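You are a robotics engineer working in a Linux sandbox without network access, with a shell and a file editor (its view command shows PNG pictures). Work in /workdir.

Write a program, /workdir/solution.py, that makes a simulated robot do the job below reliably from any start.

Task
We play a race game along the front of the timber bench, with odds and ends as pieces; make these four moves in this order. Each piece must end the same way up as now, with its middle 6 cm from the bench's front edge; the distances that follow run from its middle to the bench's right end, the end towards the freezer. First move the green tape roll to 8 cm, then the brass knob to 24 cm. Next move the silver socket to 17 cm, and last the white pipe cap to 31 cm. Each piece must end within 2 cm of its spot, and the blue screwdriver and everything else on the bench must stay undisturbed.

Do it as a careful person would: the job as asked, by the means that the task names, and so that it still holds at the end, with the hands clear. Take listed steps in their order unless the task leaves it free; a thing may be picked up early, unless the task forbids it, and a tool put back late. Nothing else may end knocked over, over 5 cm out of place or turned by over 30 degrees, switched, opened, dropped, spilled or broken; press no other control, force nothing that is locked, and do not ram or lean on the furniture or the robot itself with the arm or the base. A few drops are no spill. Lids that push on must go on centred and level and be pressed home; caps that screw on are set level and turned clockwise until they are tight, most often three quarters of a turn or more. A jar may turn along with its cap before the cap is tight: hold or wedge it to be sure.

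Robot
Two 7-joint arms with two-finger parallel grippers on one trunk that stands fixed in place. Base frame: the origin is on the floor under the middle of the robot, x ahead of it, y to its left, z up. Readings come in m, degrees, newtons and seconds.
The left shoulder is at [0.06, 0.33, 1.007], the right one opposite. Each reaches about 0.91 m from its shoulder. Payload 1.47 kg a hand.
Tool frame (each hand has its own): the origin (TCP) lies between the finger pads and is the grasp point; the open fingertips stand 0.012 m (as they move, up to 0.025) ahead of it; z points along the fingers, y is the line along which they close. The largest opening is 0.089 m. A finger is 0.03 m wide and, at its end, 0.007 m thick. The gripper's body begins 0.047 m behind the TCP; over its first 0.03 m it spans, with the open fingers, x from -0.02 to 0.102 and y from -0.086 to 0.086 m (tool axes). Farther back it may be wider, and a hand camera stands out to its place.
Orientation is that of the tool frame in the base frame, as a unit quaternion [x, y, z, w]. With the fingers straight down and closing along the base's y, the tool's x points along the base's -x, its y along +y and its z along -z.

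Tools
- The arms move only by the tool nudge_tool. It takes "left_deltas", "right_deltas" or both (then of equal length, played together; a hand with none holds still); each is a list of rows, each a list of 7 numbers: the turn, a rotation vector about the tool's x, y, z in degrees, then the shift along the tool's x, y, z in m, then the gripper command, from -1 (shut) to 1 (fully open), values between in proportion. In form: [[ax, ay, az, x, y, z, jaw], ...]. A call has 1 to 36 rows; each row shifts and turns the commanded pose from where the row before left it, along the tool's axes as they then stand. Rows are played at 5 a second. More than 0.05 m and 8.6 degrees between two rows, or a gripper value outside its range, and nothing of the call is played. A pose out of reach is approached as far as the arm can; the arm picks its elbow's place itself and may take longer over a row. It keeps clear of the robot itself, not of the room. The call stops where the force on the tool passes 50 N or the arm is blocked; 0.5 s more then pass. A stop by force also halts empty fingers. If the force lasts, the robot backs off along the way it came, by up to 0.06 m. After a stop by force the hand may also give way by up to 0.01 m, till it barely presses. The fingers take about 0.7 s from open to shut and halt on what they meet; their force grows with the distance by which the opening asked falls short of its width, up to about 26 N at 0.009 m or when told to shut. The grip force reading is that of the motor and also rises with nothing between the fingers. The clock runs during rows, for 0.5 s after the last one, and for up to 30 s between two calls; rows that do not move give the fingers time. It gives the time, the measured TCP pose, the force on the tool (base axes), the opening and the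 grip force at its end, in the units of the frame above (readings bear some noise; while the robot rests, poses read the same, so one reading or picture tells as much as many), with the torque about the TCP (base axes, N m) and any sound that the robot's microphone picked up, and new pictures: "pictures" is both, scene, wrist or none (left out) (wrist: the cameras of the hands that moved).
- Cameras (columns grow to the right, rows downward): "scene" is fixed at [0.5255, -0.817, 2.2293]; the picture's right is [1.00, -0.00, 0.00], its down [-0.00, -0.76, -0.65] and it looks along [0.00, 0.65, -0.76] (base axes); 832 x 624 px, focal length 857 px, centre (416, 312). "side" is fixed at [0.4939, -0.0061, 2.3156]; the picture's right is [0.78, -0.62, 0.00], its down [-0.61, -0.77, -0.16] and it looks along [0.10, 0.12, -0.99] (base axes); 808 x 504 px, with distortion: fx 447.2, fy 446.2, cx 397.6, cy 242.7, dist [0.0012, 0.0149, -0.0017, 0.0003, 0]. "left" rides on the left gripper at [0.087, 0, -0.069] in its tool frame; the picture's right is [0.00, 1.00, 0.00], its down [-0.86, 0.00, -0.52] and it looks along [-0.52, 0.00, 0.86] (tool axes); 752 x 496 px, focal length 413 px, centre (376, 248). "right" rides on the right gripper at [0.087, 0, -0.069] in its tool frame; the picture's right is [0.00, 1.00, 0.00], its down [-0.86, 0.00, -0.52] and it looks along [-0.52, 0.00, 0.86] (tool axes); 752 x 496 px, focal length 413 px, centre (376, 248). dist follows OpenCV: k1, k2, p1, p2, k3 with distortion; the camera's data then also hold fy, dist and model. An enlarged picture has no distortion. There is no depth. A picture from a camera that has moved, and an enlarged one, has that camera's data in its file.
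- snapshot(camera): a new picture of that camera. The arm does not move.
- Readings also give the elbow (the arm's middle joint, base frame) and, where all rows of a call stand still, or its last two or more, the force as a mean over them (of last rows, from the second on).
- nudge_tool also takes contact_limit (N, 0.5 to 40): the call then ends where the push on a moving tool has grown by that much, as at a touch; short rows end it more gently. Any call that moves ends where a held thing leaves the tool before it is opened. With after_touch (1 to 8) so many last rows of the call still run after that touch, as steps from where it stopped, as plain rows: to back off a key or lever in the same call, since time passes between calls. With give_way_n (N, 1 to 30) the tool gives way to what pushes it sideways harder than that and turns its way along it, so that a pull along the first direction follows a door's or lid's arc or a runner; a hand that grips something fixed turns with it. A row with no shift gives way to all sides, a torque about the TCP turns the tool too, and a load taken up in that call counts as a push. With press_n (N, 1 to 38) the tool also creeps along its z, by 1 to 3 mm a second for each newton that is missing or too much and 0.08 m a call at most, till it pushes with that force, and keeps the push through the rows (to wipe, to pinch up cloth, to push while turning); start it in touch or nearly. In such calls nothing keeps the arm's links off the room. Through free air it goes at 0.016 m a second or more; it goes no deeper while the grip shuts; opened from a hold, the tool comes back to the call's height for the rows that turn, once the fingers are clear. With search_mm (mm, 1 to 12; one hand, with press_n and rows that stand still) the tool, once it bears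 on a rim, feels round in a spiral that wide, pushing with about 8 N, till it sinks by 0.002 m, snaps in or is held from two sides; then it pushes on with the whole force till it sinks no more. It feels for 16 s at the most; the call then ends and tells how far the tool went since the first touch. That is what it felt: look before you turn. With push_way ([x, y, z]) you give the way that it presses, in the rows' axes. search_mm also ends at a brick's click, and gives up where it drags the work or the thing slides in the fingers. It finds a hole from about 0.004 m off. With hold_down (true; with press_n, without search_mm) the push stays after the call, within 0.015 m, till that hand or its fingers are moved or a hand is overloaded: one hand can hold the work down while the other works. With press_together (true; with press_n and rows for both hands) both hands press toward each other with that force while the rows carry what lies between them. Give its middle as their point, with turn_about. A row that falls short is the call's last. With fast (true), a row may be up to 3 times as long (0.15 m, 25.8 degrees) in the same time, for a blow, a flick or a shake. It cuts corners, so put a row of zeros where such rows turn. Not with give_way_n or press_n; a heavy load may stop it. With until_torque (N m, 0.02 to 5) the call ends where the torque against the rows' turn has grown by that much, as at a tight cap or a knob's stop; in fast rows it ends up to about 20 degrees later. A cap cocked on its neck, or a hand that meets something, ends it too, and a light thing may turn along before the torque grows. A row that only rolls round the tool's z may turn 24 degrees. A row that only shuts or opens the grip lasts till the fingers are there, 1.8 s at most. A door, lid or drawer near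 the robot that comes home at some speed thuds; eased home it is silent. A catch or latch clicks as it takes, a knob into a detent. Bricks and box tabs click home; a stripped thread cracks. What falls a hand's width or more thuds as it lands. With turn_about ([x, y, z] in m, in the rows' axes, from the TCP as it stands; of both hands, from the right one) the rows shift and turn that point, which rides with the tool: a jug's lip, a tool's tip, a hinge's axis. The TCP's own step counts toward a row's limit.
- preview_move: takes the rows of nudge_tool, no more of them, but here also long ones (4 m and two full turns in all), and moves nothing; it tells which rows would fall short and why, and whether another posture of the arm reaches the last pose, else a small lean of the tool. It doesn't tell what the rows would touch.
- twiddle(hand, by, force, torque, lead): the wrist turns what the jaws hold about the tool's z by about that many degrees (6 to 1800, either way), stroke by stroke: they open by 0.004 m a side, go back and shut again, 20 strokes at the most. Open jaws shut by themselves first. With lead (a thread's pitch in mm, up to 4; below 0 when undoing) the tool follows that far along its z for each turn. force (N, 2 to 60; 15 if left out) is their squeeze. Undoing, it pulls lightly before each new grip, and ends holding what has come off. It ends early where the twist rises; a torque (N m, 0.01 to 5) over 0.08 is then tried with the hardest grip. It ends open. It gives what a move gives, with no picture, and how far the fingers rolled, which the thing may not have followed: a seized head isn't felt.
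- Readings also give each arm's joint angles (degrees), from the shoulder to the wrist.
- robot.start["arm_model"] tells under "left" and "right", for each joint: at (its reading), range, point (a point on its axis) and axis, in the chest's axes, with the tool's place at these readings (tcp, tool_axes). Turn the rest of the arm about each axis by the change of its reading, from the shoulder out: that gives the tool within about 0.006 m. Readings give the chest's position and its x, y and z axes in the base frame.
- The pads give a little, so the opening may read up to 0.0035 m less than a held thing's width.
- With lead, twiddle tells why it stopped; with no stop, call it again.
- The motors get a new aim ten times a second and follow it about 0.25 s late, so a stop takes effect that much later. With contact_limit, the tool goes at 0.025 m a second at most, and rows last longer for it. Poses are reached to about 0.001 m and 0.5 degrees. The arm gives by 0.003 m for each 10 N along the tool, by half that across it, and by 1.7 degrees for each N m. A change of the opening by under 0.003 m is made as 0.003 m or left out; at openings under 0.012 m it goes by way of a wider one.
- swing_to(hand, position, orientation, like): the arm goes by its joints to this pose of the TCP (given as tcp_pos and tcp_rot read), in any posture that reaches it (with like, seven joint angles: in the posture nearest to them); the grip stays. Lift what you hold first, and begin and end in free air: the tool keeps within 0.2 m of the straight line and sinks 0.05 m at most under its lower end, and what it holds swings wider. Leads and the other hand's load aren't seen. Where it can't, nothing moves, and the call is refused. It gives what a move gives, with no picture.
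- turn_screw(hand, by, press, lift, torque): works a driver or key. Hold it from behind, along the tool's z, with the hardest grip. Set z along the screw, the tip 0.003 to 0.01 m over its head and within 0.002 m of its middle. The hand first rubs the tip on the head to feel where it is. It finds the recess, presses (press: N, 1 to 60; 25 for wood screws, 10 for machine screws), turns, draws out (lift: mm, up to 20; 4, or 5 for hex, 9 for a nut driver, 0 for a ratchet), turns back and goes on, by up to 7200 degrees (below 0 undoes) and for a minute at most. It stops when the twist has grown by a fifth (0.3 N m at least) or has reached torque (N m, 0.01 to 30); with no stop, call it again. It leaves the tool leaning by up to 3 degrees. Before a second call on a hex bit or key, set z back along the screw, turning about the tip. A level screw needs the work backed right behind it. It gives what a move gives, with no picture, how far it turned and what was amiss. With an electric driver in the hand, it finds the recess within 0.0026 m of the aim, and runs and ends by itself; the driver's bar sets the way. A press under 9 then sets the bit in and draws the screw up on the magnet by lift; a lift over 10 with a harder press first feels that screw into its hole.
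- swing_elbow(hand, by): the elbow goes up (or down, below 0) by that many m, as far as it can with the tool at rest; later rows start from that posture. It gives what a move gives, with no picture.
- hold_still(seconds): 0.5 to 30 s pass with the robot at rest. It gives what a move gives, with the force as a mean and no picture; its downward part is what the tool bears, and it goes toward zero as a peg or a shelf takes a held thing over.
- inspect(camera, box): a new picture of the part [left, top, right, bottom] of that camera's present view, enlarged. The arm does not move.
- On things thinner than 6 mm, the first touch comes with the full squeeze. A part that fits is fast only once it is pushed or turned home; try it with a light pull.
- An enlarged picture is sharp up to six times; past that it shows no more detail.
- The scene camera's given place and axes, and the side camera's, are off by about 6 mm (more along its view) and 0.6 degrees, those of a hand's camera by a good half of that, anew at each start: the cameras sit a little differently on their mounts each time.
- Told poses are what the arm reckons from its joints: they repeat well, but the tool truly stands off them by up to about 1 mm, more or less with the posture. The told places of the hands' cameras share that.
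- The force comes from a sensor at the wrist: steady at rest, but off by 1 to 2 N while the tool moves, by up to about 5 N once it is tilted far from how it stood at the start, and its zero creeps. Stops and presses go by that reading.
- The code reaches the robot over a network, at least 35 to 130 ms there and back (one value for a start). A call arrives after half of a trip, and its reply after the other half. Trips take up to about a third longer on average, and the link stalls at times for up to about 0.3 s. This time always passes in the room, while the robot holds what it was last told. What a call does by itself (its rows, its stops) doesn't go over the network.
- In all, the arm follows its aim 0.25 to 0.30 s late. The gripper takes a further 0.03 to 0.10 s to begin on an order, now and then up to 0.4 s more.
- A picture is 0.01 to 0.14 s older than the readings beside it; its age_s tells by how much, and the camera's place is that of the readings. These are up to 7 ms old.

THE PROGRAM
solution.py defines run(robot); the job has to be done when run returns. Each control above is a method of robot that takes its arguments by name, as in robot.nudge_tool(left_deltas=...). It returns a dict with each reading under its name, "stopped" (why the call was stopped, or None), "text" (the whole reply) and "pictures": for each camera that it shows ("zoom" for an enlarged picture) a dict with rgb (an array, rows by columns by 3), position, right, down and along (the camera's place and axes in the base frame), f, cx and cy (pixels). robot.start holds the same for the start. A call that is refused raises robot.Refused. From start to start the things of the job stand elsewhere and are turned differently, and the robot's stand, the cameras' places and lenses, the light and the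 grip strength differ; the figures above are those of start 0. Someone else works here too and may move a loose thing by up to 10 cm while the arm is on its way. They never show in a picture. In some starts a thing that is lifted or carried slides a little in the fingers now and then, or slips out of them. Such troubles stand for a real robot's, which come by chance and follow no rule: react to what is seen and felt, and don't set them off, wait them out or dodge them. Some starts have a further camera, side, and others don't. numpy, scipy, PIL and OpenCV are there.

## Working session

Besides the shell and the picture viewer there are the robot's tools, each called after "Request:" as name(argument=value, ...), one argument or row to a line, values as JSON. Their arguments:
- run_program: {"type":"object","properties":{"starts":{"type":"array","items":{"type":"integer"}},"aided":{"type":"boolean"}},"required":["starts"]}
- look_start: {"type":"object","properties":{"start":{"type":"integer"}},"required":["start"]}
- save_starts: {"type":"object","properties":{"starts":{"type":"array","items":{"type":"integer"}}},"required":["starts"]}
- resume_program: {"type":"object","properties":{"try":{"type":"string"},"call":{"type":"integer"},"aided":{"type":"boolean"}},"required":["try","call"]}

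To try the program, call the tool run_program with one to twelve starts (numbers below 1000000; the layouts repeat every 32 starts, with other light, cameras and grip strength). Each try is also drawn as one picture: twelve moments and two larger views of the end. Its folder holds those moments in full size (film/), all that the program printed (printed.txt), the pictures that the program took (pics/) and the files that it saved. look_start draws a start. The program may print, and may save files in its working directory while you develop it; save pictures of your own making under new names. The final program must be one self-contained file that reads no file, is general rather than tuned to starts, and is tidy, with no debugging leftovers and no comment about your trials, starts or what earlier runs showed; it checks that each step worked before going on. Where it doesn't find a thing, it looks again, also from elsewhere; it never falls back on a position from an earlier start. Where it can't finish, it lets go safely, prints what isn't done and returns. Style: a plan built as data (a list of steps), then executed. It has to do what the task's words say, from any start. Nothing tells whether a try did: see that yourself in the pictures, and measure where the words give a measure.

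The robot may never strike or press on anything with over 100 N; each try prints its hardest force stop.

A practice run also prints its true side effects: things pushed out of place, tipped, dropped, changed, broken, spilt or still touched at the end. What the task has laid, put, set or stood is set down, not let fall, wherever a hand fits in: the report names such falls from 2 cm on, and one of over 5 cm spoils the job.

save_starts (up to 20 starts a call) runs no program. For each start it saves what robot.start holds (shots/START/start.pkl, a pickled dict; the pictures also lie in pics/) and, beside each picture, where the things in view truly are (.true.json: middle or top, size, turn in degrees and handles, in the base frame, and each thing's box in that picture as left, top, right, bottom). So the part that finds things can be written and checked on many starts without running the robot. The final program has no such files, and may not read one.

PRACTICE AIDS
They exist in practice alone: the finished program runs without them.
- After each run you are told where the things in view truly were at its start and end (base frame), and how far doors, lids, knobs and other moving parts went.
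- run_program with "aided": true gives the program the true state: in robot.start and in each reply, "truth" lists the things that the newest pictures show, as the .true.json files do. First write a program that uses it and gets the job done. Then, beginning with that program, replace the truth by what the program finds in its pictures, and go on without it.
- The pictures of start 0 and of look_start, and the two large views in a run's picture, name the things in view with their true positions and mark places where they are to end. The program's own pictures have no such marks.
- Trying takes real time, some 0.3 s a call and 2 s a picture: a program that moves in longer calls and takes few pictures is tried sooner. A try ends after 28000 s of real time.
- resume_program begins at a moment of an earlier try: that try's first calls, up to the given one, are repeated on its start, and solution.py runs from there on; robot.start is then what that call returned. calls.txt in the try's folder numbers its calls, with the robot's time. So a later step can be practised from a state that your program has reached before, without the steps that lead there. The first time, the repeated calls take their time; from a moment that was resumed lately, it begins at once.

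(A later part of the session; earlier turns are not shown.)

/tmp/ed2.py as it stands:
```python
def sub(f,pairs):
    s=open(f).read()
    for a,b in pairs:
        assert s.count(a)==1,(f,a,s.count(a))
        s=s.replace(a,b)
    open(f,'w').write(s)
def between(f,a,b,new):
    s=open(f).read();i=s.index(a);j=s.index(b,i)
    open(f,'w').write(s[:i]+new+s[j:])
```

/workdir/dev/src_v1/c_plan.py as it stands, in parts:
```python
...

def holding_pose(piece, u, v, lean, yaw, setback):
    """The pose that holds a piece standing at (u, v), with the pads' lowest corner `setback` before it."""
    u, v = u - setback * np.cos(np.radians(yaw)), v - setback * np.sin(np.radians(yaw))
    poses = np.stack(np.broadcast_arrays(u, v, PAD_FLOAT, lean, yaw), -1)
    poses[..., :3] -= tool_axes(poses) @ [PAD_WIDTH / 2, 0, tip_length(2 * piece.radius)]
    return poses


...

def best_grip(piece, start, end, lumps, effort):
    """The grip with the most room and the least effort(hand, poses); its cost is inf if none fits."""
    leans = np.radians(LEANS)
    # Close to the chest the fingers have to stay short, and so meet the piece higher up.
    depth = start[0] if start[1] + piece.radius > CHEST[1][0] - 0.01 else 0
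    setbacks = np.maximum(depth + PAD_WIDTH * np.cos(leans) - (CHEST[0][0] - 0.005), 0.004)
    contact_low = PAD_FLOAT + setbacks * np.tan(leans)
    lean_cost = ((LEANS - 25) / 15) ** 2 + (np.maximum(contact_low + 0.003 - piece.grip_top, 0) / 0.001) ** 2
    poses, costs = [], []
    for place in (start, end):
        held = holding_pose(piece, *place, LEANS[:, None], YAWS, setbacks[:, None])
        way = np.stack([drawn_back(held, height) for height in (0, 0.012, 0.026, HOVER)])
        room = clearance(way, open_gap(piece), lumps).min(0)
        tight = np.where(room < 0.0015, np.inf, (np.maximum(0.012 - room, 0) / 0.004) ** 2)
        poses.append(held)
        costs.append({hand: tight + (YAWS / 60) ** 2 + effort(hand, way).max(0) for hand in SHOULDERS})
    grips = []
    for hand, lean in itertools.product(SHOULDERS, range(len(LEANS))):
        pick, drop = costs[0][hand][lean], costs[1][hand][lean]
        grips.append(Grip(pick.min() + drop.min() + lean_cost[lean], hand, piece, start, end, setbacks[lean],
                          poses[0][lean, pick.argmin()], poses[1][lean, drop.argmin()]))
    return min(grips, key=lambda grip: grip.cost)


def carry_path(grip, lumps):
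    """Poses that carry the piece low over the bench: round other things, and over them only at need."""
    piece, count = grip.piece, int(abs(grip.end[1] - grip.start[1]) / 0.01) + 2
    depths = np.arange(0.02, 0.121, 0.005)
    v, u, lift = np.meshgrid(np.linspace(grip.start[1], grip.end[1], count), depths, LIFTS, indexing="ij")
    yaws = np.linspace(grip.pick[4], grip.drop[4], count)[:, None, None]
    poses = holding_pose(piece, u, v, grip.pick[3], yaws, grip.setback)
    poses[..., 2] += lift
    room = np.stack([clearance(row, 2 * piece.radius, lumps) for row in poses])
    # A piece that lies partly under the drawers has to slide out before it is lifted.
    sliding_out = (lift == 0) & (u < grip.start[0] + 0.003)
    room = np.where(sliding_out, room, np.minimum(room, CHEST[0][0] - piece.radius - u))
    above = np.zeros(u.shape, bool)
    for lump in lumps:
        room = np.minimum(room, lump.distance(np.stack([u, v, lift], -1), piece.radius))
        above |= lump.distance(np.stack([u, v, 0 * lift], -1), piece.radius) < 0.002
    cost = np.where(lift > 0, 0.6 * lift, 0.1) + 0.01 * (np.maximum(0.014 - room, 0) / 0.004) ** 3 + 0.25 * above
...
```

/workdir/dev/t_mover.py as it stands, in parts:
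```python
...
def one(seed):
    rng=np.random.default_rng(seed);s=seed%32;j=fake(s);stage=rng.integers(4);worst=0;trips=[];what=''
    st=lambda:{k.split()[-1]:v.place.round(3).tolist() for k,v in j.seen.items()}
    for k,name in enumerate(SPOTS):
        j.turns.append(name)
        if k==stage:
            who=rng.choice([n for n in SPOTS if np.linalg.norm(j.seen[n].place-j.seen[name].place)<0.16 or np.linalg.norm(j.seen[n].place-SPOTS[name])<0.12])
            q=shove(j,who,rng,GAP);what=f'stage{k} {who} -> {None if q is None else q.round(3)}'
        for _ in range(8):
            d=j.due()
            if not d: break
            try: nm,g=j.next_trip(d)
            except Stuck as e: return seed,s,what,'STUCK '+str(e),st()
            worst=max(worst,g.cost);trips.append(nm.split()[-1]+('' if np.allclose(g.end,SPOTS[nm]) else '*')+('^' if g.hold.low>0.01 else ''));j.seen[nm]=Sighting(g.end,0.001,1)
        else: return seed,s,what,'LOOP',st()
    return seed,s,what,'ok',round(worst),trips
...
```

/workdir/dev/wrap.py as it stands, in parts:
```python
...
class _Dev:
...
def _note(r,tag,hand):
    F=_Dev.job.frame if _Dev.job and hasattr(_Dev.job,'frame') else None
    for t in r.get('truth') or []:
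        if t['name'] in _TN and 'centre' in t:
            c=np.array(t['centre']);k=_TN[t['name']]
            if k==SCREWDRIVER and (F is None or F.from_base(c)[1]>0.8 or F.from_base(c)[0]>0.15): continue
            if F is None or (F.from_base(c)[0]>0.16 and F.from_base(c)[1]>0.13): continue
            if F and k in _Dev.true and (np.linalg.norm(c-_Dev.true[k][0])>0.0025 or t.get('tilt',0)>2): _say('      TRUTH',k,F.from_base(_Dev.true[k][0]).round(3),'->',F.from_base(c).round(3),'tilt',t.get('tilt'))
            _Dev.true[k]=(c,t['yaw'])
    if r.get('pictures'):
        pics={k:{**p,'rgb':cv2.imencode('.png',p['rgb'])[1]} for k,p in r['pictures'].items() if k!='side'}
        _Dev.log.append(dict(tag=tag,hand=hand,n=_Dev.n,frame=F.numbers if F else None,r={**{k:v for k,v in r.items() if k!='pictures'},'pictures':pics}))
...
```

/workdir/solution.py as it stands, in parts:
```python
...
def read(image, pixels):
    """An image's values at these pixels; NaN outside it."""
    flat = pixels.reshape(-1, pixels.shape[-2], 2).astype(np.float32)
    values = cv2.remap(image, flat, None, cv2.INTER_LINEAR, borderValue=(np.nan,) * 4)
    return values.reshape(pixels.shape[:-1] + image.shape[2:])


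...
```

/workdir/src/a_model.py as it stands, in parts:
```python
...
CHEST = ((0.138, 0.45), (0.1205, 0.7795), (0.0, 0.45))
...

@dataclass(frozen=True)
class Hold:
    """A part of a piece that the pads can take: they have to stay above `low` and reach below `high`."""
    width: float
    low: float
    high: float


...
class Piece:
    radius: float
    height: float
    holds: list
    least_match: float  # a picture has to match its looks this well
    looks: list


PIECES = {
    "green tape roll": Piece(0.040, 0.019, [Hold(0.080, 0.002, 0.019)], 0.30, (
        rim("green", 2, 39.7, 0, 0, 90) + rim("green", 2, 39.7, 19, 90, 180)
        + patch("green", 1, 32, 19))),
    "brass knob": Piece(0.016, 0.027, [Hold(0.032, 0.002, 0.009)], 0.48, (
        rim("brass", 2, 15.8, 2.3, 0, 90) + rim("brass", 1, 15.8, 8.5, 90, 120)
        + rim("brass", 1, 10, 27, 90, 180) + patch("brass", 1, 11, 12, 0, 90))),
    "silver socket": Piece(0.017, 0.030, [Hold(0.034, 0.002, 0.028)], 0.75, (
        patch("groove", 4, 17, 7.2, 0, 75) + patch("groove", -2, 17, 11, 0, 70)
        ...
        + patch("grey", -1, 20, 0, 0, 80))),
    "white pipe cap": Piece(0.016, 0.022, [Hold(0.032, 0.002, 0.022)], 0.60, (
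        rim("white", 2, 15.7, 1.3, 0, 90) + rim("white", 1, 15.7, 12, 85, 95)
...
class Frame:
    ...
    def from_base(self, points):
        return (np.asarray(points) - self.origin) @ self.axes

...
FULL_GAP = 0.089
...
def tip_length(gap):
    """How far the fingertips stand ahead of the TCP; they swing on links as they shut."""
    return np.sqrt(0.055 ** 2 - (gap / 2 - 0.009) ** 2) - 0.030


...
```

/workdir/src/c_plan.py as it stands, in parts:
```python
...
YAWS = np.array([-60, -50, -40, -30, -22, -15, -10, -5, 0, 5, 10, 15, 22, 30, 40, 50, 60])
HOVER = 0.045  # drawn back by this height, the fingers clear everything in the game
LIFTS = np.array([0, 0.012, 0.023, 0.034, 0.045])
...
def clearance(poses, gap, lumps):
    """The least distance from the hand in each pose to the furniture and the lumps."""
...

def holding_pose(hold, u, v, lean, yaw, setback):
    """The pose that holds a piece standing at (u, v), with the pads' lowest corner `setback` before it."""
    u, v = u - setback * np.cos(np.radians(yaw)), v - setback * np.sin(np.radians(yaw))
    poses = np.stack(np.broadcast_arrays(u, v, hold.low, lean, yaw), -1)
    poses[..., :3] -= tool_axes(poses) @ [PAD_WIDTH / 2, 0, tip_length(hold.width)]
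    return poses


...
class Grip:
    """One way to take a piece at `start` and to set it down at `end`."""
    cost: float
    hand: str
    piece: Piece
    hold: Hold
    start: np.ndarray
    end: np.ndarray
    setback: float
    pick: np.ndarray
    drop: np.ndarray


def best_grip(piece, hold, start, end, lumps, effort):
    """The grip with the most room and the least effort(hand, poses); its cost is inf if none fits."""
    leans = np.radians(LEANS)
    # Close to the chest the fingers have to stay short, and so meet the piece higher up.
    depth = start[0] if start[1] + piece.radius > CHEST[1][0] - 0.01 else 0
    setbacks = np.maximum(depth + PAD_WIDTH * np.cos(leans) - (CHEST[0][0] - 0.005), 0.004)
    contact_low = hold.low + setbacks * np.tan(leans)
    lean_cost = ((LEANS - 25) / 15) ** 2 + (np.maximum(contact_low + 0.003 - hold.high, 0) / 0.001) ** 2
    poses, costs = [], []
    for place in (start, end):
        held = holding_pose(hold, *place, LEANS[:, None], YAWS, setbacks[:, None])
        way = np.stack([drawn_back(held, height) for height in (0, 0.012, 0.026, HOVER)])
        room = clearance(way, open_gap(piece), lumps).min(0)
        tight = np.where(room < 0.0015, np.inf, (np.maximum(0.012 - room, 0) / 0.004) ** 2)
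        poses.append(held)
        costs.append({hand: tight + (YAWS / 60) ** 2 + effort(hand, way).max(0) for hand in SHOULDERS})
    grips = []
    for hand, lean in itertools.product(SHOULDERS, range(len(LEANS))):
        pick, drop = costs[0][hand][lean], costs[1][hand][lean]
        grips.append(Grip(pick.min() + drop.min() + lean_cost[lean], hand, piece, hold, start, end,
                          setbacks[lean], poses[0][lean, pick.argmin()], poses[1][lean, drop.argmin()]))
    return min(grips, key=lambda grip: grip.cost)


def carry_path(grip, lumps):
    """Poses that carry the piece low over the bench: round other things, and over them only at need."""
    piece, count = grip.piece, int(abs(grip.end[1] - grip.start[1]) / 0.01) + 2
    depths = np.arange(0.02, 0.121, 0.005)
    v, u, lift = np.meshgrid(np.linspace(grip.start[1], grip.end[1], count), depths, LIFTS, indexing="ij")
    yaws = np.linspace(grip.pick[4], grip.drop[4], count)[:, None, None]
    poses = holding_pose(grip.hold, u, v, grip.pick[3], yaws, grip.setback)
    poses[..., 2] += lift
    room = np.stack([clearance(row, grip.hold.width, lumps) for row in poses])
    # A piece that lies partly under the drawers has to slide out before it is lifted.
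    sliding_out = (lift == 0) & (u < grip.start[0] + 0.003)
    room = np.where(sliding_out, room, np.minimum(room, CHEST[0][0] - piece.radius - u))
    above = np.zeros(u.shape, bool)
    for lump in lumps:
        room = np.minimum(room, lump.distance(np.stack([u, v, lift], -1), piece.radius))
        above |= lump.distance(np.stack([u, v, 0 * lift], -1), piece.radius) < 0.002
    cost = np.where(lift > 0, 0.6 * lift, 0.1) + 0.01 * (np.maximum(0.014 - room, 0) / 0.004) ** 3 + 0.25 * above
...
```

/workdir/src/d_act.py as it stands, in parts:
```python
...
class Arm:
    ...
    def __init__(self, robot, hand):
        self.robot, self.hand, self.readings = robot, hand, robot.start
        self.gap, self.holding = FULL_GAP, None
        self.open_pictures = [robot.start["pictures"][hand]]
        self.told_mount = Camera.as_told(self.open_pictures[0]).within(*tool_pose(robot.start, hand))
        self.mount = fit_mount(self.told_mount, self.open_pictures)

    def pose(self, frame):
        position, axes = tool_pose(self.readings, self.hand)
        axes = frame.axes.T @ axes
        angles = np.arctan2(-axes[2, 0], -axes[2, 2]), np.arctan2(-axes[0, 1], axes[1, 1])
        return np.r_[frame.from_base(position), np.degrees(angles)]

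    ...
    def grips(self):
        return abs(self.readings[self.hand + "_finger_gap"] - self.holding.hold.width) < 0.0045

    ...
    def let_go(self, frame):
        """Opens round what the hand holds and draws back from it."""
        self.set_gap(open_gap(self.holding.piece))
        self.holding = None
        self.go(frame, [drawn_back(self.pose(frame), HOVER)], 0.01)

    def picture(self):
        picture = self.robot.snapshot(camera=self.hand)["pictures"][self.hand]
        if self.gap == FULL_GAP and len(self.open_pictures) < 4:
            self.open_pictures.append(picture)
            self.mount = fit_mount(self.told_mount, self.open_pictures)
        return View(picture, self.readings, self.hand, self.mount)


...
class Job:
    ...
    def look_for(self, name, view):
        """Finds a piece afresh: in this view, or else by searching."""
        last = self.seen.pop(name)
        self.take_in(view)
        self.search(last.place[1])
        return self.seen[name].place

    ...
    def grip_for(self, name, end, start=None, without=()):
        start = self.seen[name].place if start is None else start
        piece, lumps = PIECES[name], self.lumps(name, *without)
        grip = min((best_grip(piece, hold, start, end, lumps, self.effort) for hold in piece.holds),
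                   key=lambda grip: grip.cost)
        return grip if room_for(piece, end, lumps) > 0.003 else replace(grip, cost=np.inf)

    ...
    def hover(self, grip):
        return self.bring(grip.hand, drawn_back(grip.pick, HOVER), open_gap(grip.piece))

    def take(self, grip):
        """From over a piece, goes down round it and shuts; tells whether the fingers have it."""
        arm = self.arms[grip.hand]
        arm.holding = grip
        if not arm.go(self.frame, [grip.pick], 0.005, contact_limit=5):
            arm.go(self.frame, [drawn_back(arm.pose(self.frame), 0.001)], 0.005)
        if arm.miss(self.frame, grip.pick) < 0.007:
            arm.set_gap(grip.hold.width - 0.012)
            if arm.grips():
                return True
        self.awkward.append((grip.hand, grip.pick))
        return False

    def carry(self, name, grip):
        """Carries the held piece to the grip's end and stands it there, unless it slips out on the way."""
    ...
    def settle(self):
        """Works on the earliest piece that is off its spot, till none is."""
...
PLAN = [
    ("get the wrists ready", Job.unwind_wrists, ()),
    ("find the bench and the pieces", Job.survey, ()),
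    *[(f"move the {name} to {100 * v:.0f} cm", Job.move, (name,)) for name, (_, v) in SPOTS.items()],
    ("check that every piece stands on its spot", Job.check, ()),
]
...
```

Request:
run_program(
  starts=[1024,1031],
  aided=true,
)

```text
start 1024: the program ran to its end; ended at 460 s after 260 calls; force stops 0; side effects: none; picture: runs/024_start1024/film.png
truly, at the start (base frame, m): tape roll middle [0.655, -0.098, 1.08], turned -96.0 degrees; cabinet knob middle [0.601, 0.09, 1.083], turned -65.0 degrees; socket middle [0.696, 0.01, 1.085], turned -60.0 degrees; pipe cap middle [0.684, 0.369, 1.081], turned 83.0 degrees; screwdriver middle [0.621, 0.249, 1.085], turned 88.0 degrees
truly, at the end (base frame, m): tape roll middle [0.642, -0.26, 1.08], turned -106.0 degrees; cabinet knob middle [0.64, -0.099, 1.083], turned -76.0 degrees; socket middle [0.696, 0.01, 1.085], turned -60.0 degrees; pipe cap middle [0.684, 0.369, 1.081], turned 83.0 degrees; screwdriver middle [0.621, 0.249, 1.085], turned 88.0 degrees; screwdriver middle [0.61, 0.55, 1.085], turned -90.0 degrees
truly, parts that move: black chest second drawer slides from 0 (shut) to 213 (open) mm: 0 at the start, 0 to 0 on the way, 0 at the end; black chest third drawer slides from 0 (shut) to 213 (open) mm: 0 at the start, 0 to 0 on the way, 0 at the end; black chest bottom drawer slides from 0 (shut) to 213 (open) mm: 0 at the start, 0 to 0 on the way, 0 at the end; black chest fourth drawer slides from 0 (shut) to 213 (open) mm: 0 at the start, 0 to 0 on the way, 0 at the end; black chest top drawer slides from 0 (shut) to 213 (open) mm: 0 at the start, 0 to 0 on the way, 0 at the end
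lean 25 low 0.002 -5: g30.8 r0.3 p0 up11 | -2: g31.1 r0.2 p0 up11 | 1: g31.1 r0.1 p0 up11 | 4: g31.1 r0.3 p0 up11 | 7: g31.1 r-0.1 p0 up11 | 10: g30.8 r0.2 p-0 up11 | 14: g30.4 r-0.1 p0 up11
lean 25 low 0.0005 -5: g30.8 r-0.6 p0 up13 | -2: g30.8 r0.0 p0 up13 | 1: g31.1 r0.2 p0 up11 | 4: g30.8 r0.3 p-0 up11 | 7: g30.8 r-0.3 p0 up11 | 10: g30.8 r0.4 p-0 up11 | 14: g30.8 r0.3 p0 up11 | 18: g30.1 r0.2 p0 up11
lean 35 low 0.002 -5: g30.8 r-0.4 p0 up13 | -2: g30.8 r-0.1 p0 up11 | 1: g30.8 r-0.7 p0 up13 | 4: g30.8 r0.4 p0 up11 | 7: g30.8 r0.2 p1 up11 | 10: g30.4 r0.3 p0 up11
lean 35 low 0.0005 -5: g30.8 r0.5 p-0 up11 | -2: g30.8 r-0.4 p-0 up13 | 1: g30.8 r0.4 p-0 up11 | 4: g30.8 r-0.0 p-0 up11 | 7: g30.8 r0.3 p1 up11 | 10: g30.8 r0.1 p1 up11
lean 45 low 0.0005 -5: g30.8 r0.4 p0 up11 | -2: g30.8 r1.0 p0 up11 | 1: g30.8 r0.4 p0 up11 | 4: g30.8 r0.1 p0 up11 | 7: g30.8 r-0.6 p0 up13
All four pieces stand on their spots.
calls 260 clock 460.2 cpu 13 stops 0 awk 0 frame -0.18 [ 0.5792 -0.3375]

start 1031: the program ran to its end; ended at 419 s after 256 calls; force stops 0; side effects: none; picture: runs/024_start1031/film.png
truly, at the start (base frame, m): tape roll middle [0.542, 0.42, 1.08], turned 146.0 degrees; cabinet knob middle [0.353, 0.487, 1.083], turned -133.0 degrees; socket middle [0.35, 0.585, 1.085], turned 111.0 degrees; pipe cap middle [0.433, 0.542, 1.081], turned -149.0 degrees; screwdriver middle [0.225, 0.666, 1.085], turned -45.0 degrees
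truly, at the end (base frame, m): tape roll middle [0.637, 0.269, 1.08], turned 146.0 degrees; cabinet knob middle [0.523, 0.382, 1.083], turned -135.0 degrees; socket middle [0.35, 0.585, 1.085], turned 111.0 degrees; pipe cap middle [0.433, 0.542, 1.081], turned -149.0 degrees; screwdriver middle [0.225, 0.666, 1.085], turned -45.0 degrees; black chest second drawer middle [0.485, 0.641, 1.22], slid to 0.0 (shut 0.0, open 0.213); black chest third drawer middle [0.486, 0.642, 1.305], slid to 0.0 (shut 0.0, open 0.213); black chest bottom drawer middle [0.484, 0.64, 1.126], slid to 0.0 (shut 0.0, open 0.213); black chest fourth drawer middle [0.489, 0.645, 1.377], slid to 0.0 (shut 0.0, open 0.213); black chest top drawer middle [0.489, 0.645, 1.436], slid to 0.0 (shut 0.0, open 0.213)
truly, parts that move: black chest second drawer slides from 0 (shut) to 213 (open) mm: 0 at the start, 0 to 0 on the way, 0 at the end; black chest third drawer slides from 0 (shut) to 213 (open) mm: 0 at the start, 0 to 0 on the way, 0 at the end; black chest bottom drawer slides from 0 (shut) to 213 (open) mm: 0 at the start, 0 to 0 on the way, 0 at the end; black chest fourth drawer slides from 0 (shut) to 213 (open) mm: 0 at the start, 0 to 0 on the way, 0 at the end; black chest top drawer slides from 0 (shut) to 213 (open) mm: 0 at the start, 0 to 0 on the way, 0 at the end
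lean 25 low 0.002 -5: g30.8 r-0.1 p0 up11 | -2: g32.1 r0.8 p0 up11 | 1: g32.1 r-0.4 p0 up13 | 4: g32.1 r0.0 p0 up11 | 7: g32.1 r0.3 p0 up11 | 10: g32.1 r0.1 p-0 up11 | 14: g30.8 r-0.8 p1 up15
lean 25 low 0.0005 -5: g30.5 r-0.3 p0 up11 | -2: g31.6 r0.9 p0 up11 | 1: g32.1 r-0.3 p-0 up13 | 4: g32.1 r0.3 p-1 up11 | 7: g32.1 r-0.7 p0 up13 | 10: g32.1 r-0.6 p-0 up13 | 14: g31.3 r0.8 p0 up11 | 18: g30.5 r-0.1 p0 up13
lean 35 low 0.002 -5: g31.3 r-0.6 p0 up13 | -2: g32.1 r-0.0 p1 up11 | 1: g32.1 r0.2 p-0 up11 | 4: g32.1 r-0.3 p0 up13 | 7: g30.8 r1.0 p0 up11 | 10: g29.7 r0.6 p0 up11
lean 35 low 0.0005 -5: g31.6 r-0.1 p0 up13 | -2: g31.6 r0.5 p0 up11 | 1: g32.1 r1.1 p-1 up11 | 4: g32.1 r0.4 p-0 up11 | 7: g32.1 r0.1 p0 up11 | 10: g31.3 r0.1 p-1 up13
lean 45 low 0.0005 -5: g31.6 r0.0 p0 up11 | -2: g31.6 r0.4 p-1 up13 | 1: g32.1 r0.6 p0 up11 | 4: g32.1 r-0.1 p0 up11 | 7: g30.8 r0.3 p0 up11
All four pieces stand on their spots.
calls 256 clock 418.7 cpu 13 stops 0 awk 0 frame 45.12 [ 0.5796 -0.3405]
```

Request:
run_program(
  starts=[1030,1022],
  aided=true,
)

```text
start 1030: the program ran to its end; ended at 431 s after 262 calls; force stops 0; side effects: none; picture: runs/025_start1030/film.png
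truly, at the start (base frame, m): tape roll middle [0.686, -0.155, 1.08], turned 2.0 degrees; cabinet knob middle [0.692, -0.073, 1.083], turned -118.0 degrees; socket middle [0.677, 0.041, 1.085], turned -146.0 degrees; pipe cap middle [0.609, 0.177, 1.081], turned 154.0 degrees; screwdriver middle [0.689, 0.317, 1.085], turned 101.0 degrees
truly, at the end (base frame, m): tape roll middle [0.644, -0.31, 1.08], turned 0.0 degrees; cabinet knob middle [0.651, -0.147, 1.083], turned -149.0 degrees; socket middle [0.677, 0.041, 1.085], turned -146.0 degrees; pipe cap middle [0.609, 0.177, 1.081], turned 154.0 degrees; screwdriver middle [0.689, 0.317, 1.085], turned 101.0 degrees; screwdriver middle [0.61, 0.5, 1.085], turned -90.0 degrees
truly, parts that move: black chest second drawer slides from 0 (shut) to 213 (open) mm: 0 at the start, 0 to 0 on the way, 0 at the end; black chest third drawer slides from 0 (shut) to 213 (open) mm: 0 at the start, 0 to 0 on the way, 0 at the end; black chest bottom drawer slides from 0 (shut) to 213 (open) mm: -0 at the start, -0 to -0 on the way, -0 at the end; black chest fourth drawer slides from 0 (shut) to 213 (open) mm: 0 at the start, 0 to 0 on the way, 0 at the end; black chest top drawer slides from 0 (shut) to 213 (open) mm: 0 at the start, 0 to 0 on the way, 0 at the end
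lean 25 low 0.002 -5: g30.3 r0.4 p-1 up11 | -2: g31.4 r-0.2 p-1 up11 | 1: g31.8 r-0.1 p0 up1 | 4: g31.1 r0.0 p0 up11 | 7: g30.7 r0.2 p0 up1 | 10: g30.7 r0.0 p0 up11 | 14: g30.3 r0.4 p-0 up11
lean 25 low 0.0005 -5: g30.7 r0.7 p-0 up11 | -2: g30.7 r-0.1 p0 up13 | 1: g31.1 r0.6 p0 up11 | 4: g31.1 r-0.5 p1 up13 | 7: g31.1 r-0.1 p0 up11 | 10: g30.7 r0.5 p0 up11 | 14: g30.7 r-0.3 p1 up13 | 18: g27.8 r3.2 p2 up1
lean 35 low 0.002 -5: g29.6 r1.5 p-2 up9 | -2: g31.8 r0.4 p-0 up11 | 1: g31.8 r-0.1 p-0 up13 | 4: g31.8 r-0.1 p0 up13 | 7: g25.5 r5.3 p5 up0 | 10: g25.2 r4.6 p5 up0
lean 35 low 0.0005 -5: g31.4 r0.9 p0 up11 | -2: g31.4 r-0.4 p0 up13 | 1: g31.8 r-0.4 p0 up13 | 4: g31.8 r0.1 p0 up13 | 7: g31.8 r-0.1 p0 up11 | 10: g25.2 r6.0 p5 up0
lean 45 low 0.0005 -5: g31.4 r0.0 p-0 up11 | -2: g31.8 r0.8 p0 up11 | 1: g31.8 r0.3 p0 up11 | 4: g31.8 r-0.7 p0 up13 | 7: g24.4 r5.4 p6 up0
All four pieces stand on their spots.
calls 262 clock 430.8 cpu 14 stops 1 awk 0 frame -0.21 [ 0.5806 -0.3871]

start 1022: the program ran to its end; ended at 430 s after 257 calls; force stops 0; side effects: none; picture: runs/025_start1022/film.png
truly, at the start (base frame, m): tape roll middle [0.689, -0.081, 1.08], turned 0.0 degrees; cabinet knob middle [0.614, 0.018, 1.083], turned -19.0 degrees; socket middle [0.614, -0.091, 1.085], turned 69.0 degrees; pipe cap middle [0.657, 0.079, 1.081], turned 83.0 degrees; screwdriver middle [0.644, 0.269, 1.085], turned -126.0 degrees
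truly, at the end (base frame, m): tape roll middle [0.638, -0.311, 1.08], turned -10.0 degrees; cabinet knob middle [0.638, -0.152, 1.083], turned -18.0 degrees; socket middle [0.614, -0.09, 1.085], turned 69.0 degrees; pipe cap middle [0.657, 0.079, 1.081], turned 83.0 degrees; screwdriver middle [0.644, 0.269, 1.085], turned -126.0 degrees; screwdriver middle [0.61, 0.5, 1.085], turned -90.0 degrees
truly, parts that move: black chest second drawer slides from 0 (shut) to 213 (open) mm: 0 at the start, 0 to 0 on the way, 0 at the end; black chest third drawer slides from 0 (shut) to 213 (open) mm: 0 at the start, 0 to 0 on the way, 0 at the end; black chest bottom drawer slides from 0 (shut) to 213 (open) mm: 0 at the start, 0 to 0 on the way, 0 at the end; black chest fourth drawer slides from 0 (shut) to 213 (open) mm: 0 at the start, 0 to 0 on the way, 0 at the end; black chest top drawer slides from 0 (shut) to 213 (open) mm: 0 at the start, 0 to 0 on the way, 0 at the end
lean 25 low 0.002 -5: g30.3 r0.2 p-1 up12 | -2: g31.8 r0.3 p0 up12 | 1: g31.8 r0.3 p0 up12 | 4: g31.8 r0.2 p1 up12 | 7: g31.8 r-0.6 p0 up13 | 10: g31.1 r0.8 p1 up11 | 14: g29.6 r1.0 p1 up1
lean 25 low 0.0005 -5: g31.1 r0.5 p-0 up12 | -2: g31.4 r0.0 p0 up13 | 1: g31.4 r0.0 p0 up13 | 4: g31.4 r-0.1 p-0 up12 | 7: g31.4 r0.0 p0 up13 | 10: g31.4 r0.5 p0 up13 | 14: g31.1 r0.0 p0 up12 | 18: g30.3 r0.6 p0 up11
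lean 35 low 0.002 -5: g31.1 r0.7 p0 up11 | -2: g31.4 r-0.7 p0 up14 | 1: g31.4 r0.7 p0 up11 | 4: g31.4 r0.6 p0 up11 | 7: g31.1 r0.1 p0 up12 | 10: g30.7 r-0.1 p0 up13
lean 35 low 0.0005 -5: g31.1 r0.7 p0 up12 | -2: g31.4 r-0.1 p0 up13 | 1: g31.4 r0.4 p0 up12 | 4: g31.4 r-0.2 p0 up13 | 7: g31.4 r-0.3 p-0 up12 | 10: g30.7 r1.2 p0 up11
lean 45 low 0.0005 -5: g31.1 r-0.1 p0 up13 | -2: g31.1 r-0.2 p0 up12 | 1: g31.1 r0.5 p0 up12 | 4: g31.1 r0.4 p0 up12 | 7: g31.1 r-0.4 p0 up13
All four pieces stand on their spots.
calls 257 clock 430.2 cpu 11 stops 1 awk 0 frame -0.09 [ 0.5793 -0.3899]
```

```bash
cd /workdir && python - <<'E'
exec(open('/tmp/ed2.py').read())
between('src/a_model.py','@dataclass(frozen=True)\nclass Hold','    least_match: float','''@dataclass(frozen=True)
class Piece:
    radius: float
    height: float
    pad_float: float  # the pads' lowest corner stays this far over the bench
    grip_top: float  # the pads find straight sides up to this height
''')
sub('src/a_model.py',[('[Hold(0.080, 0.002, 0.019)]','0.002, 0.019'),('[Hold(0.032, 0.002, 0.009)]','0.0007, 0.007'),('[Hold(0.034, 0.002, 0.028)]','0.002, 0.028'),('[Hold(0.032, 0.002, 0.022)]','0.002, 0.022')])
sub('src/c_plan.py',[
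('def holding_pose(hold, u','def holding_pose(piece, u'),('u, v, hold.low, lean','u, v, piece.pad_float, lean'),('tip_length(hold.width)','tip_length(2 * piece.radius)'),
('    hold: Hold\n',''),('best_grip(piece, hold, start','best_grip(piece, start'),('contact_low = hold.low +','contact_low = piece.pad_float +'),('- hold.high','- piece.grip_top'),
('holding_pose(hold, *place','holding_pose(piece, *place'),
('''hand, piece, hold, start, end,
                          setbacks[lean], poses[0]''','''hand, piece, start, end, setbacks[lean],
                          poses[0]'''),
('holding_pose(grip.hold, u','holding_pose(piece, u'),('clearance(row, grip.hold.width','clearance(row, 2 * piece.radius'),
('(CHEST[0][0] - 0.005), 0.004)','(CHEST[0][0] - 0.004), piece.grip_top / 6)'),
])
sub('src/d_act.py',[
('self.holding.hold.width','2 * self.holding.piece.radius'),
('''        grip = min((best_grip(piece, hold, start, end, lumps, self.effort) for hold in piece.holds),
                   key=lambda grip: grip.cost)
''','''        grip = best_grip(piece, start, end, lumps, self.effort)
'''),
('grip.hold.width - 0.012','2 * grip.piece.radius - 0.012'),
('self.gap, self.holding = FULL_GAP, None','self.gap = FULL_GAP\n        self.holding = None  # the grip, while the fingers are round a piece'),
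])
E
sed -i "s/+('^' if g.hold.low>0.01 else '')//" dev/t_mover.py; diff dev/src_v1/c_plan.py src/c_plan.py; cat > dev/knob_tail.py <<'E'

def _knob_test(job):
    name='brass knob';P=PIECES[name];true=lambda:job.frame.from_base(_Dev.true[name][0])[:2]
    job.turns=['green tape roll'];job.settle()
    for k,end in enumerate([(0.108,0.22),(0.112,0.28),(0.116,0.2),(0.119,0.26),(0.121,0.2),(0.06,0.24)]):
        end=np.array(end);grip=job.grip_for(name,end)
        if grip.cost==np.inf: print('no grip',end);continue
        job.hover(grip);arm=job.arms[grip.hand];job.look_for(name,arm.picture())
        grip=job.grip_for(name,end);job.hover(grip);arm=job.arms[grip.hand];t0=true()
        ok=job.take(grip);g=arm.readings[arm.hand+'_finger_gap'];h=arm.pose(job.frame)[2]-grip.pick[2];t1=true()
        if ok: job.carry(name,grip)
        g2=arm.readings[arm.hand+'_finger_gap'];arm.let_go(job.frame);job.look_for(name,arm.picture())
        print(t0.round(3),'seen',((grip.start-t0)*1000).round(0)[0],'lean',grip.pick[3],'sb',round(grip.setback,3),'c',round(grip.cost,1),ok,'gap',g,g2,'rise',round(h*1000,1),'push',round((t1-t0)[0]*1000),'end err',((true()-end)*1000).round(0))
PLAN[2:]=[('test',_knob_test,())]
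E
cat src/[a-z]_*.py dev/wrap.py dev/knob_tail.py > solution.py
```

```text
8d7
< PAD_FLOAT = 0.002  # the pads' lowest corner stays this far over the bench
74a74,79
> def room_for(piece, places, lumps):
>     """The gap between the piece, stood at each of these places (u, v), and the nearest lump."""
>     points = np.insert(places, 2, 0, axis=-1)
>     return np.min([lump.distance(points, piece.radius) for lump in lumps], 0)
> 
> 
101c106
<     poses = np.stack(np.broadcast_arrays(u, v, PAD_FLOAT, lean, yaw), -1)
---
>     poses = np.stack(np.broadcast_arrays(u, v, piece.pad_float, lean, yaw), -1)
124,125c129,130
<     setbacks = np.maximum(depth + PAD_WIDTH * np.cos(leans) - (CHEST[0][0] - 0.005), 0.004)
<     contact_low = PAD_FLOAT + setbacks * np.tan(leans)
---
>     setbacks = np.maximum(depth + PAD_WIDTH * np.cos(leans) - (CHEST[0][0] - 0.004), piece.grip_top / 6)
>     contact_low = piece.pad_float + setbacks * np.tan(leans)
```

Request:
run_program(
  starts=[1030,1022,1062],
  aided=true,
)

```text
start 1030: the program ran to its end; ended at 145 s after 80 calls; force stops 0; side effects: none; picture: runs/026_start1030/film.png
truly, at the start (base frame, m): tape roll middle [0.686, -0.155, 1.08], turned 2.0 degrees; cabinet knob middle [0.692, -0.073, 1.083], turned -118.0 degrees; socket middle [0.677, 0.041, 1.085], turned -146.0 degrees; pipe cap middle [0.609, 0.177, 1.081], turned 154.0 degrees; screwdriver middle [0.689, 0.317, 1.085], turned 101.0 degrees
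truly, at the end (base frame, m): tape roll middle [0.64, -0.311, 1.08], turned -2.0 degrees; cabinet knob middle [0.688, -0.154, 1.083], turned -127.0 degrees; socket middle [0.677, 0.041, 1.085], turned -146.0 degrees; pipe cap middle [0.609, 0.177, 1.081], turned 154.0 degrees; screwdriver middle [0.689, 0.317, 1.085], turned 101.0 degrees; screwdriver middle [0.61, 0.5, 1.085], turned -90.0 degrees
truly, parts that move: black chest second drawer slides from 0 (shut) to 213 (open) mm: 0 at the start, 0 to 0 on the way, 0 at the end; black chest third drawer slides from 0 (shut) to 213 (open) mm: 0 at the start, 0 to 0 on the way, 0 at the end; black chest bottom drawer slides from 0 (shut) to 213 (open) mm: -0 at the start, -0 to -0 on the way, 0 at the end; black chest fourth drawer slides from 0 (shut) to 213 (open) mm: 0 at the start, 0 to 0 on the way, 0 at the end; black chest top drawer slides from 0 (shut) to 213 (open) mm: 0 at the start, 0 to 0 on the way, 0 at the end
[0.112 0.316] seen -4.0 lean 45.0 sb 0.001 c 1.9 True gap 0.0311 0.0311 rise 1.4 push 1 end err [ 5. -1.]
[0.113 0.219] seen -2.0 lean 50.0 sb 0.001 c 3.8 True gap 0.0318 0.0226 rise 0.2 push 0 end err [6. 0.]
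[0.118 0.28 ] seen -1.0 lean 45.0 sb 0.004 c 8.1 False gap 0.0255 0.0255 rise 5.6 push 5 end err [10. 82.]
[0.126 0.282] seen -2.0 lean 25.0 sb 0.017 c 24.6 True gap 0.0285 0.0207 rise 1.5 push 0 end err [ 6. -1.]
[0.125 0.259] seen -2.0 lean 25.0 sb 0.016 c 24.3 True gap 0.0292 0.0218 rise 1.4 push 1 end err [4. 0.]
[0.125 0.2  ] seen -2.0 lean 25.0 sb 0.017 c 24.1 True gap 0.0289 0.0196 rise 1.1 push 1 end err [48. -5.]
All four pieces stand on their spots.
calls 80 clock 145.2 cpu 22 stops 2 awk 1 frame -0.1 [ 0.5801 -0.3882]

start 1022: the program ran to its end; ended at 166 s after 86 calls; force stops 0; side effects: none; picture: runs/026_start1022/film.png
truly, at the start (base frame, m): tape roll middle [0.689, -0.081, 1.08], turned 0.0 degrees; cabinet knob middle [0.614, 0.018, 1.083], turned -19.0 degrees; socket middle [0.614, -0.091, 1.085], turned 69.0 degrees; pipe cap middle [0.657, 0.079, 1.081], turned 83.0 degrees; screwdriver middle [0.644, 0.269, 1.085], turned -126.0 degrees
truly, at the end (base frame, m): tape roll middle [0.638, -0.311, 1.08], turned -10.0 degrees; cabinet knob middle [0.641, -0.151, 1.083], turned -58.0 degrees; socket middle [0.614, -0.091, 1.085], turned 69.0 degrees; pipe cap middle [0.657, 0.079, 1.081], turned 83.0 degrees; screwdriver middle [0.644, 0.269, 1.085], turned -126.0 degrees; screwdriver middle [0.61, 0.5, 1.085], turned -90.0 degrees
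truly, parts that move: black chest second drawer slides from 0 (shut) to 213 (open) mm: 0 at the start, 0 to 0 on the way, 0 at the end; black chest third drawer slides from 0 (shut) to 213 (open) mm: 0 at the start, 0 to 0 on the way, 0 at the end; black chest bottom drawer slides from 0 (shut) to 213 (open) mm: 0 at the start, 0 to 0 on the way, -0 at the end; black chest fourth drawer slides from 0 (shut) to 213 (open) mm: 0 at the start, 0 to 0 on the way, 0 at the end; black chest top drawer slides from 0 (shut) to 213 (open) mm: 0 at the start, 0 to 0 on the way, 0 at the end
[0.034 0.409] seen -1.0 lean 40.0 sb 0.001 c 1.6 True gap 0.0311 0.0311 rise -0.2 push 0 end err [ 1. -0.]
[0.109 0.22 ] seen -3.0 lean 45.0 sb 0.001 c 3.5 True gap 0.0311 0.0311 rise 0.3 push 0 end err [ 4. -0.]
[0.116 0.28 ] seen -1.0 lean 50.0 sb 0.001 c 8.2 True gap 0.0311 0.0311 rise 0.1 push 0 end err [ 1. -0.]
[0.117 0.2  ] seen -5.0 lean 50.0 sb 0.001 c 9.8 True gap 0.0307 0.0307 rise -0.1 push 0 end err [ 5. -0.]
[0.124 0.26 ] seen -0.0 lean 25.0 sb 0.017 c 25.6 True gap 0.0307 0.0307 rise -0.1 push 0 end err [1. 1.]
[0.122 0.201] seen -0.0 lean 25.0 sb 0.015 c 16.4 True gap 0.0307 0.0307 rise -0.3 push 0 end err [ 2. -0.]
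All four pieces stand on their spots.
calls 86 clock 166.0 cpu 23 stops 0 awk 0 frame -0.1 [ 0.5795 -0.3896]

start 1062: the program ran to its end; ended at 152 s after 82 calls; force stops 0; side effects: none; picture: runs/026_start1062/film.png
truly, at the start (base frame, m): tape roll middle [0.686, -0.155, 1.08], turned 2.0 degrees; cabinet knob middle [0.692, -0.073, 1.083], turned -118.0 degrees; socket middle [0.677, 0.041, 1.085], turned -146.0 degrees; pipe cap middle [0.609, 0.177, 1.081], turned 154.0 degrees; screwdriver middle [0.689, 0.317, 1.085], turned 101.0 degrees
truly, at the end (base frame, m): tape roll middle [0.641, -0.31, 1.08], turned -9.0 degrees; cabinet knob middle [0.642, -0.151, 1.083], turned -118.0 degrees; socket middle [0.677, 0.041, 1.085], turned -146.0 degrees; pipe cap middle [0.609, 0.177, 1.081], turned 154.0 degrees; screwdriver middle [0.689, 0.317, 1.085], turned 101.0 degrees; screwdriver middle [0.61, 0.5, 1.085], turned -90.0 degrees
truly, parts that move: black chest second drawer slides from 0 (shut) to 213 (open) mm: 0 at the start, 0 to 0 on the way, 0 at the end; black chest third drawer slides from 0 (shut) to 213 (open) mm: 0 at the start, 0 to 0 on the way, 0 at the end; black chest bottom drawer slides from 0 (shut) to 213 (open) mm: -0 at the start, -0 to -0 on the way, -0 at the end; black chest fourth drawer slides from 0 (shut) to 213 (open) mm: 0 at the start, 0 to 0 on the way, 0 at the end; black chest top drawer slides from 0 (shut) to 213 (open) mm: 0 at the start, 0 to 0 on the way, 0 at the end
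[0.112 0.318] seen -3.0 lean 45.0 sb 0.001 c 2.2 True gap 0.0319 0.0319 rise 0.6 push 0 end err [2. 1.]
[0.11  0.221] seen -2.0 lean 50.0 sb 0.001 c 3.4 True gap 0.0319 0.0319 rise -0.1 push 0 end err [2. 1.]
[0.114 0.281] seen -2.0 lean 50.0 sb 0.001 c 6.6 True gap 0.0319 0.0319 rise -0.5 push 0 end err [2. 1.]
[0.118 0.201] seen -2.0 lean 45.0 sb 0.004 c 11.1 True gap 0.0319 0.0319 rise -0.2 push 0 end err [ 2. -0.]
[0.121 0.26 ] seen -1.0 lean 25.0 sb 0.013 c 15.6 True gap 0.0316 0.0316 rise -0.1 push 0 end err [2. 2.]
[0.123 0.202] seen -1.0 lean 25.0 sb 0.015 c 16.5 True gap 0.0307 0.0307 rise -0.2 push 0 end err [ 2. -0.]
All four pieces stand on their spots.
calls 82 clock 152.1 cpu 21 stops 0 awk 0 frame -0.02 [ 0.5801 -0.3905]
```

```bash
cd /workdir && python - <<'E'
exec(open('/tmp/ed2.py').read())
sub('src/a_model.py',[('''    pad_float: float  # the pads' lowest corner stays this far over the bench
''','''    pad_float: float  # the pads' lowest corner stays this far over the bench,
    setback: float  # and at least this far before the piece's middle
'''),('0.002, 0.019,','0.002, 0.004, 0.019,'),('0.0007, 0.007,','0.0007, -0.001, 0.008,'),('0.002, 0.028,','0.002, 0.004, 0.028,'),('0.002, 0.022,','0.002, 0.004, 0.022,')])
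sub('src/c_plan.py',[('piece.grip_top / 6)','piece.setback)'),('piece.pad_float + setbacks * np.tan(leans)','piece.pad_float + (setbacks + PLACE_DOUBT) * np.tan(leans)'),
('HOVER = 0.045','PLACE_DOUBT = 0.003  # a piece may stand this much deeper than it was seen\nHOVER = 0.045')])
sub('dev/wrap.py',[("if F is None or (F.from_base(c)[0]>0.16 and F.from_base(c)[1]>0.13): continue","if F is None or (F.from_base(c)[0]>0.16 and F.from_base(c)[1]>0.13): continue")])
E
dev/mk.sh; cat dev/digest.py | head -40
```

```text
1047 solution.py
import sys,glob,re,numpy as np
def vec(s): return np.array([float(x) for x in s.split()])
for f in sorted(glob.glob('/workdir/runs/*/dev.txt')):
    if not any(a in f for a in sys.argv[1:]): continue
    out=[];last='';snaps=0;jmin=0;qs={};errs={}
    for l in open(f):
        m=re.match(r'(\d+) (\d+)s (\w) \w+ (\S+) \d+ \[(.*?)\] (.*?) ?gap (\S+) F \[(.*?)\] j \[(.*?)\]',l)
        if m:
            n,t,h,who,pose,stop,gap,F,j=m.groups();who='/'.join(who.split('/')[-2:]);last=f'#{n} {who}';F=vec(F);j=vec(j);jmin=min(jmin,j[6])
            if stop: out.append(f"{last} STOP {re.sub(r'.*?: ','',stop,count=1)[:40]} at {vec(pose)[:3].round(3).tolist()} gap {gap} F{F.round().tolist()}")
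            elif np.linalg.norm(F)>5: out.append(f'{last} F {F.tolist()}')
            continue
        m=re.match(r'(\d+) snap \w+ (\S+)',l)
        if m:
            last=f'#{m[1]} snap';snaps+=1
            if 'search' in m[2] and not m[2].startswith('check'): out.append(f'{last} {m[2]}')
            continue
        m=re.match(r' +TRUTH (.*?) \[(.*?)\] -> \[(.*?)\] tilt (\S+)',l)
        if m:
            a,b=vec(m[2]),vec(m[3])
            if float(m[4])>4 or not re.search('carry|lower',last): out.append(f'{last} {m[1].split()[-1]} {a.tolist()}->{b.tolist()} tilt {m[4]}')
            continue
        m=re.match(r' +see (.*?) \[.*?\] q(\S+) (?:err \[(.*?)\])? ?(.*)',l)
        if m and m[3] and 'rej' not in m[4]:
            e=np.linalg.norm(vec(m[3]));k=m[1].split()[-1];errs[k]=max(errs.get(k,0),e)
            if e>7: out.append(f'{last} see {k} q{m[2]} err {m[3]}')
        if 'Traceback' in l or 'Error' in l: out.append(l.strip())
    print(f.split('/')[-2],'snaps',snaps,'j7min',jmin,'err',{k:round(float(v),1) for k,v in errs.items()})
    for o in out: print('    ',o)
```

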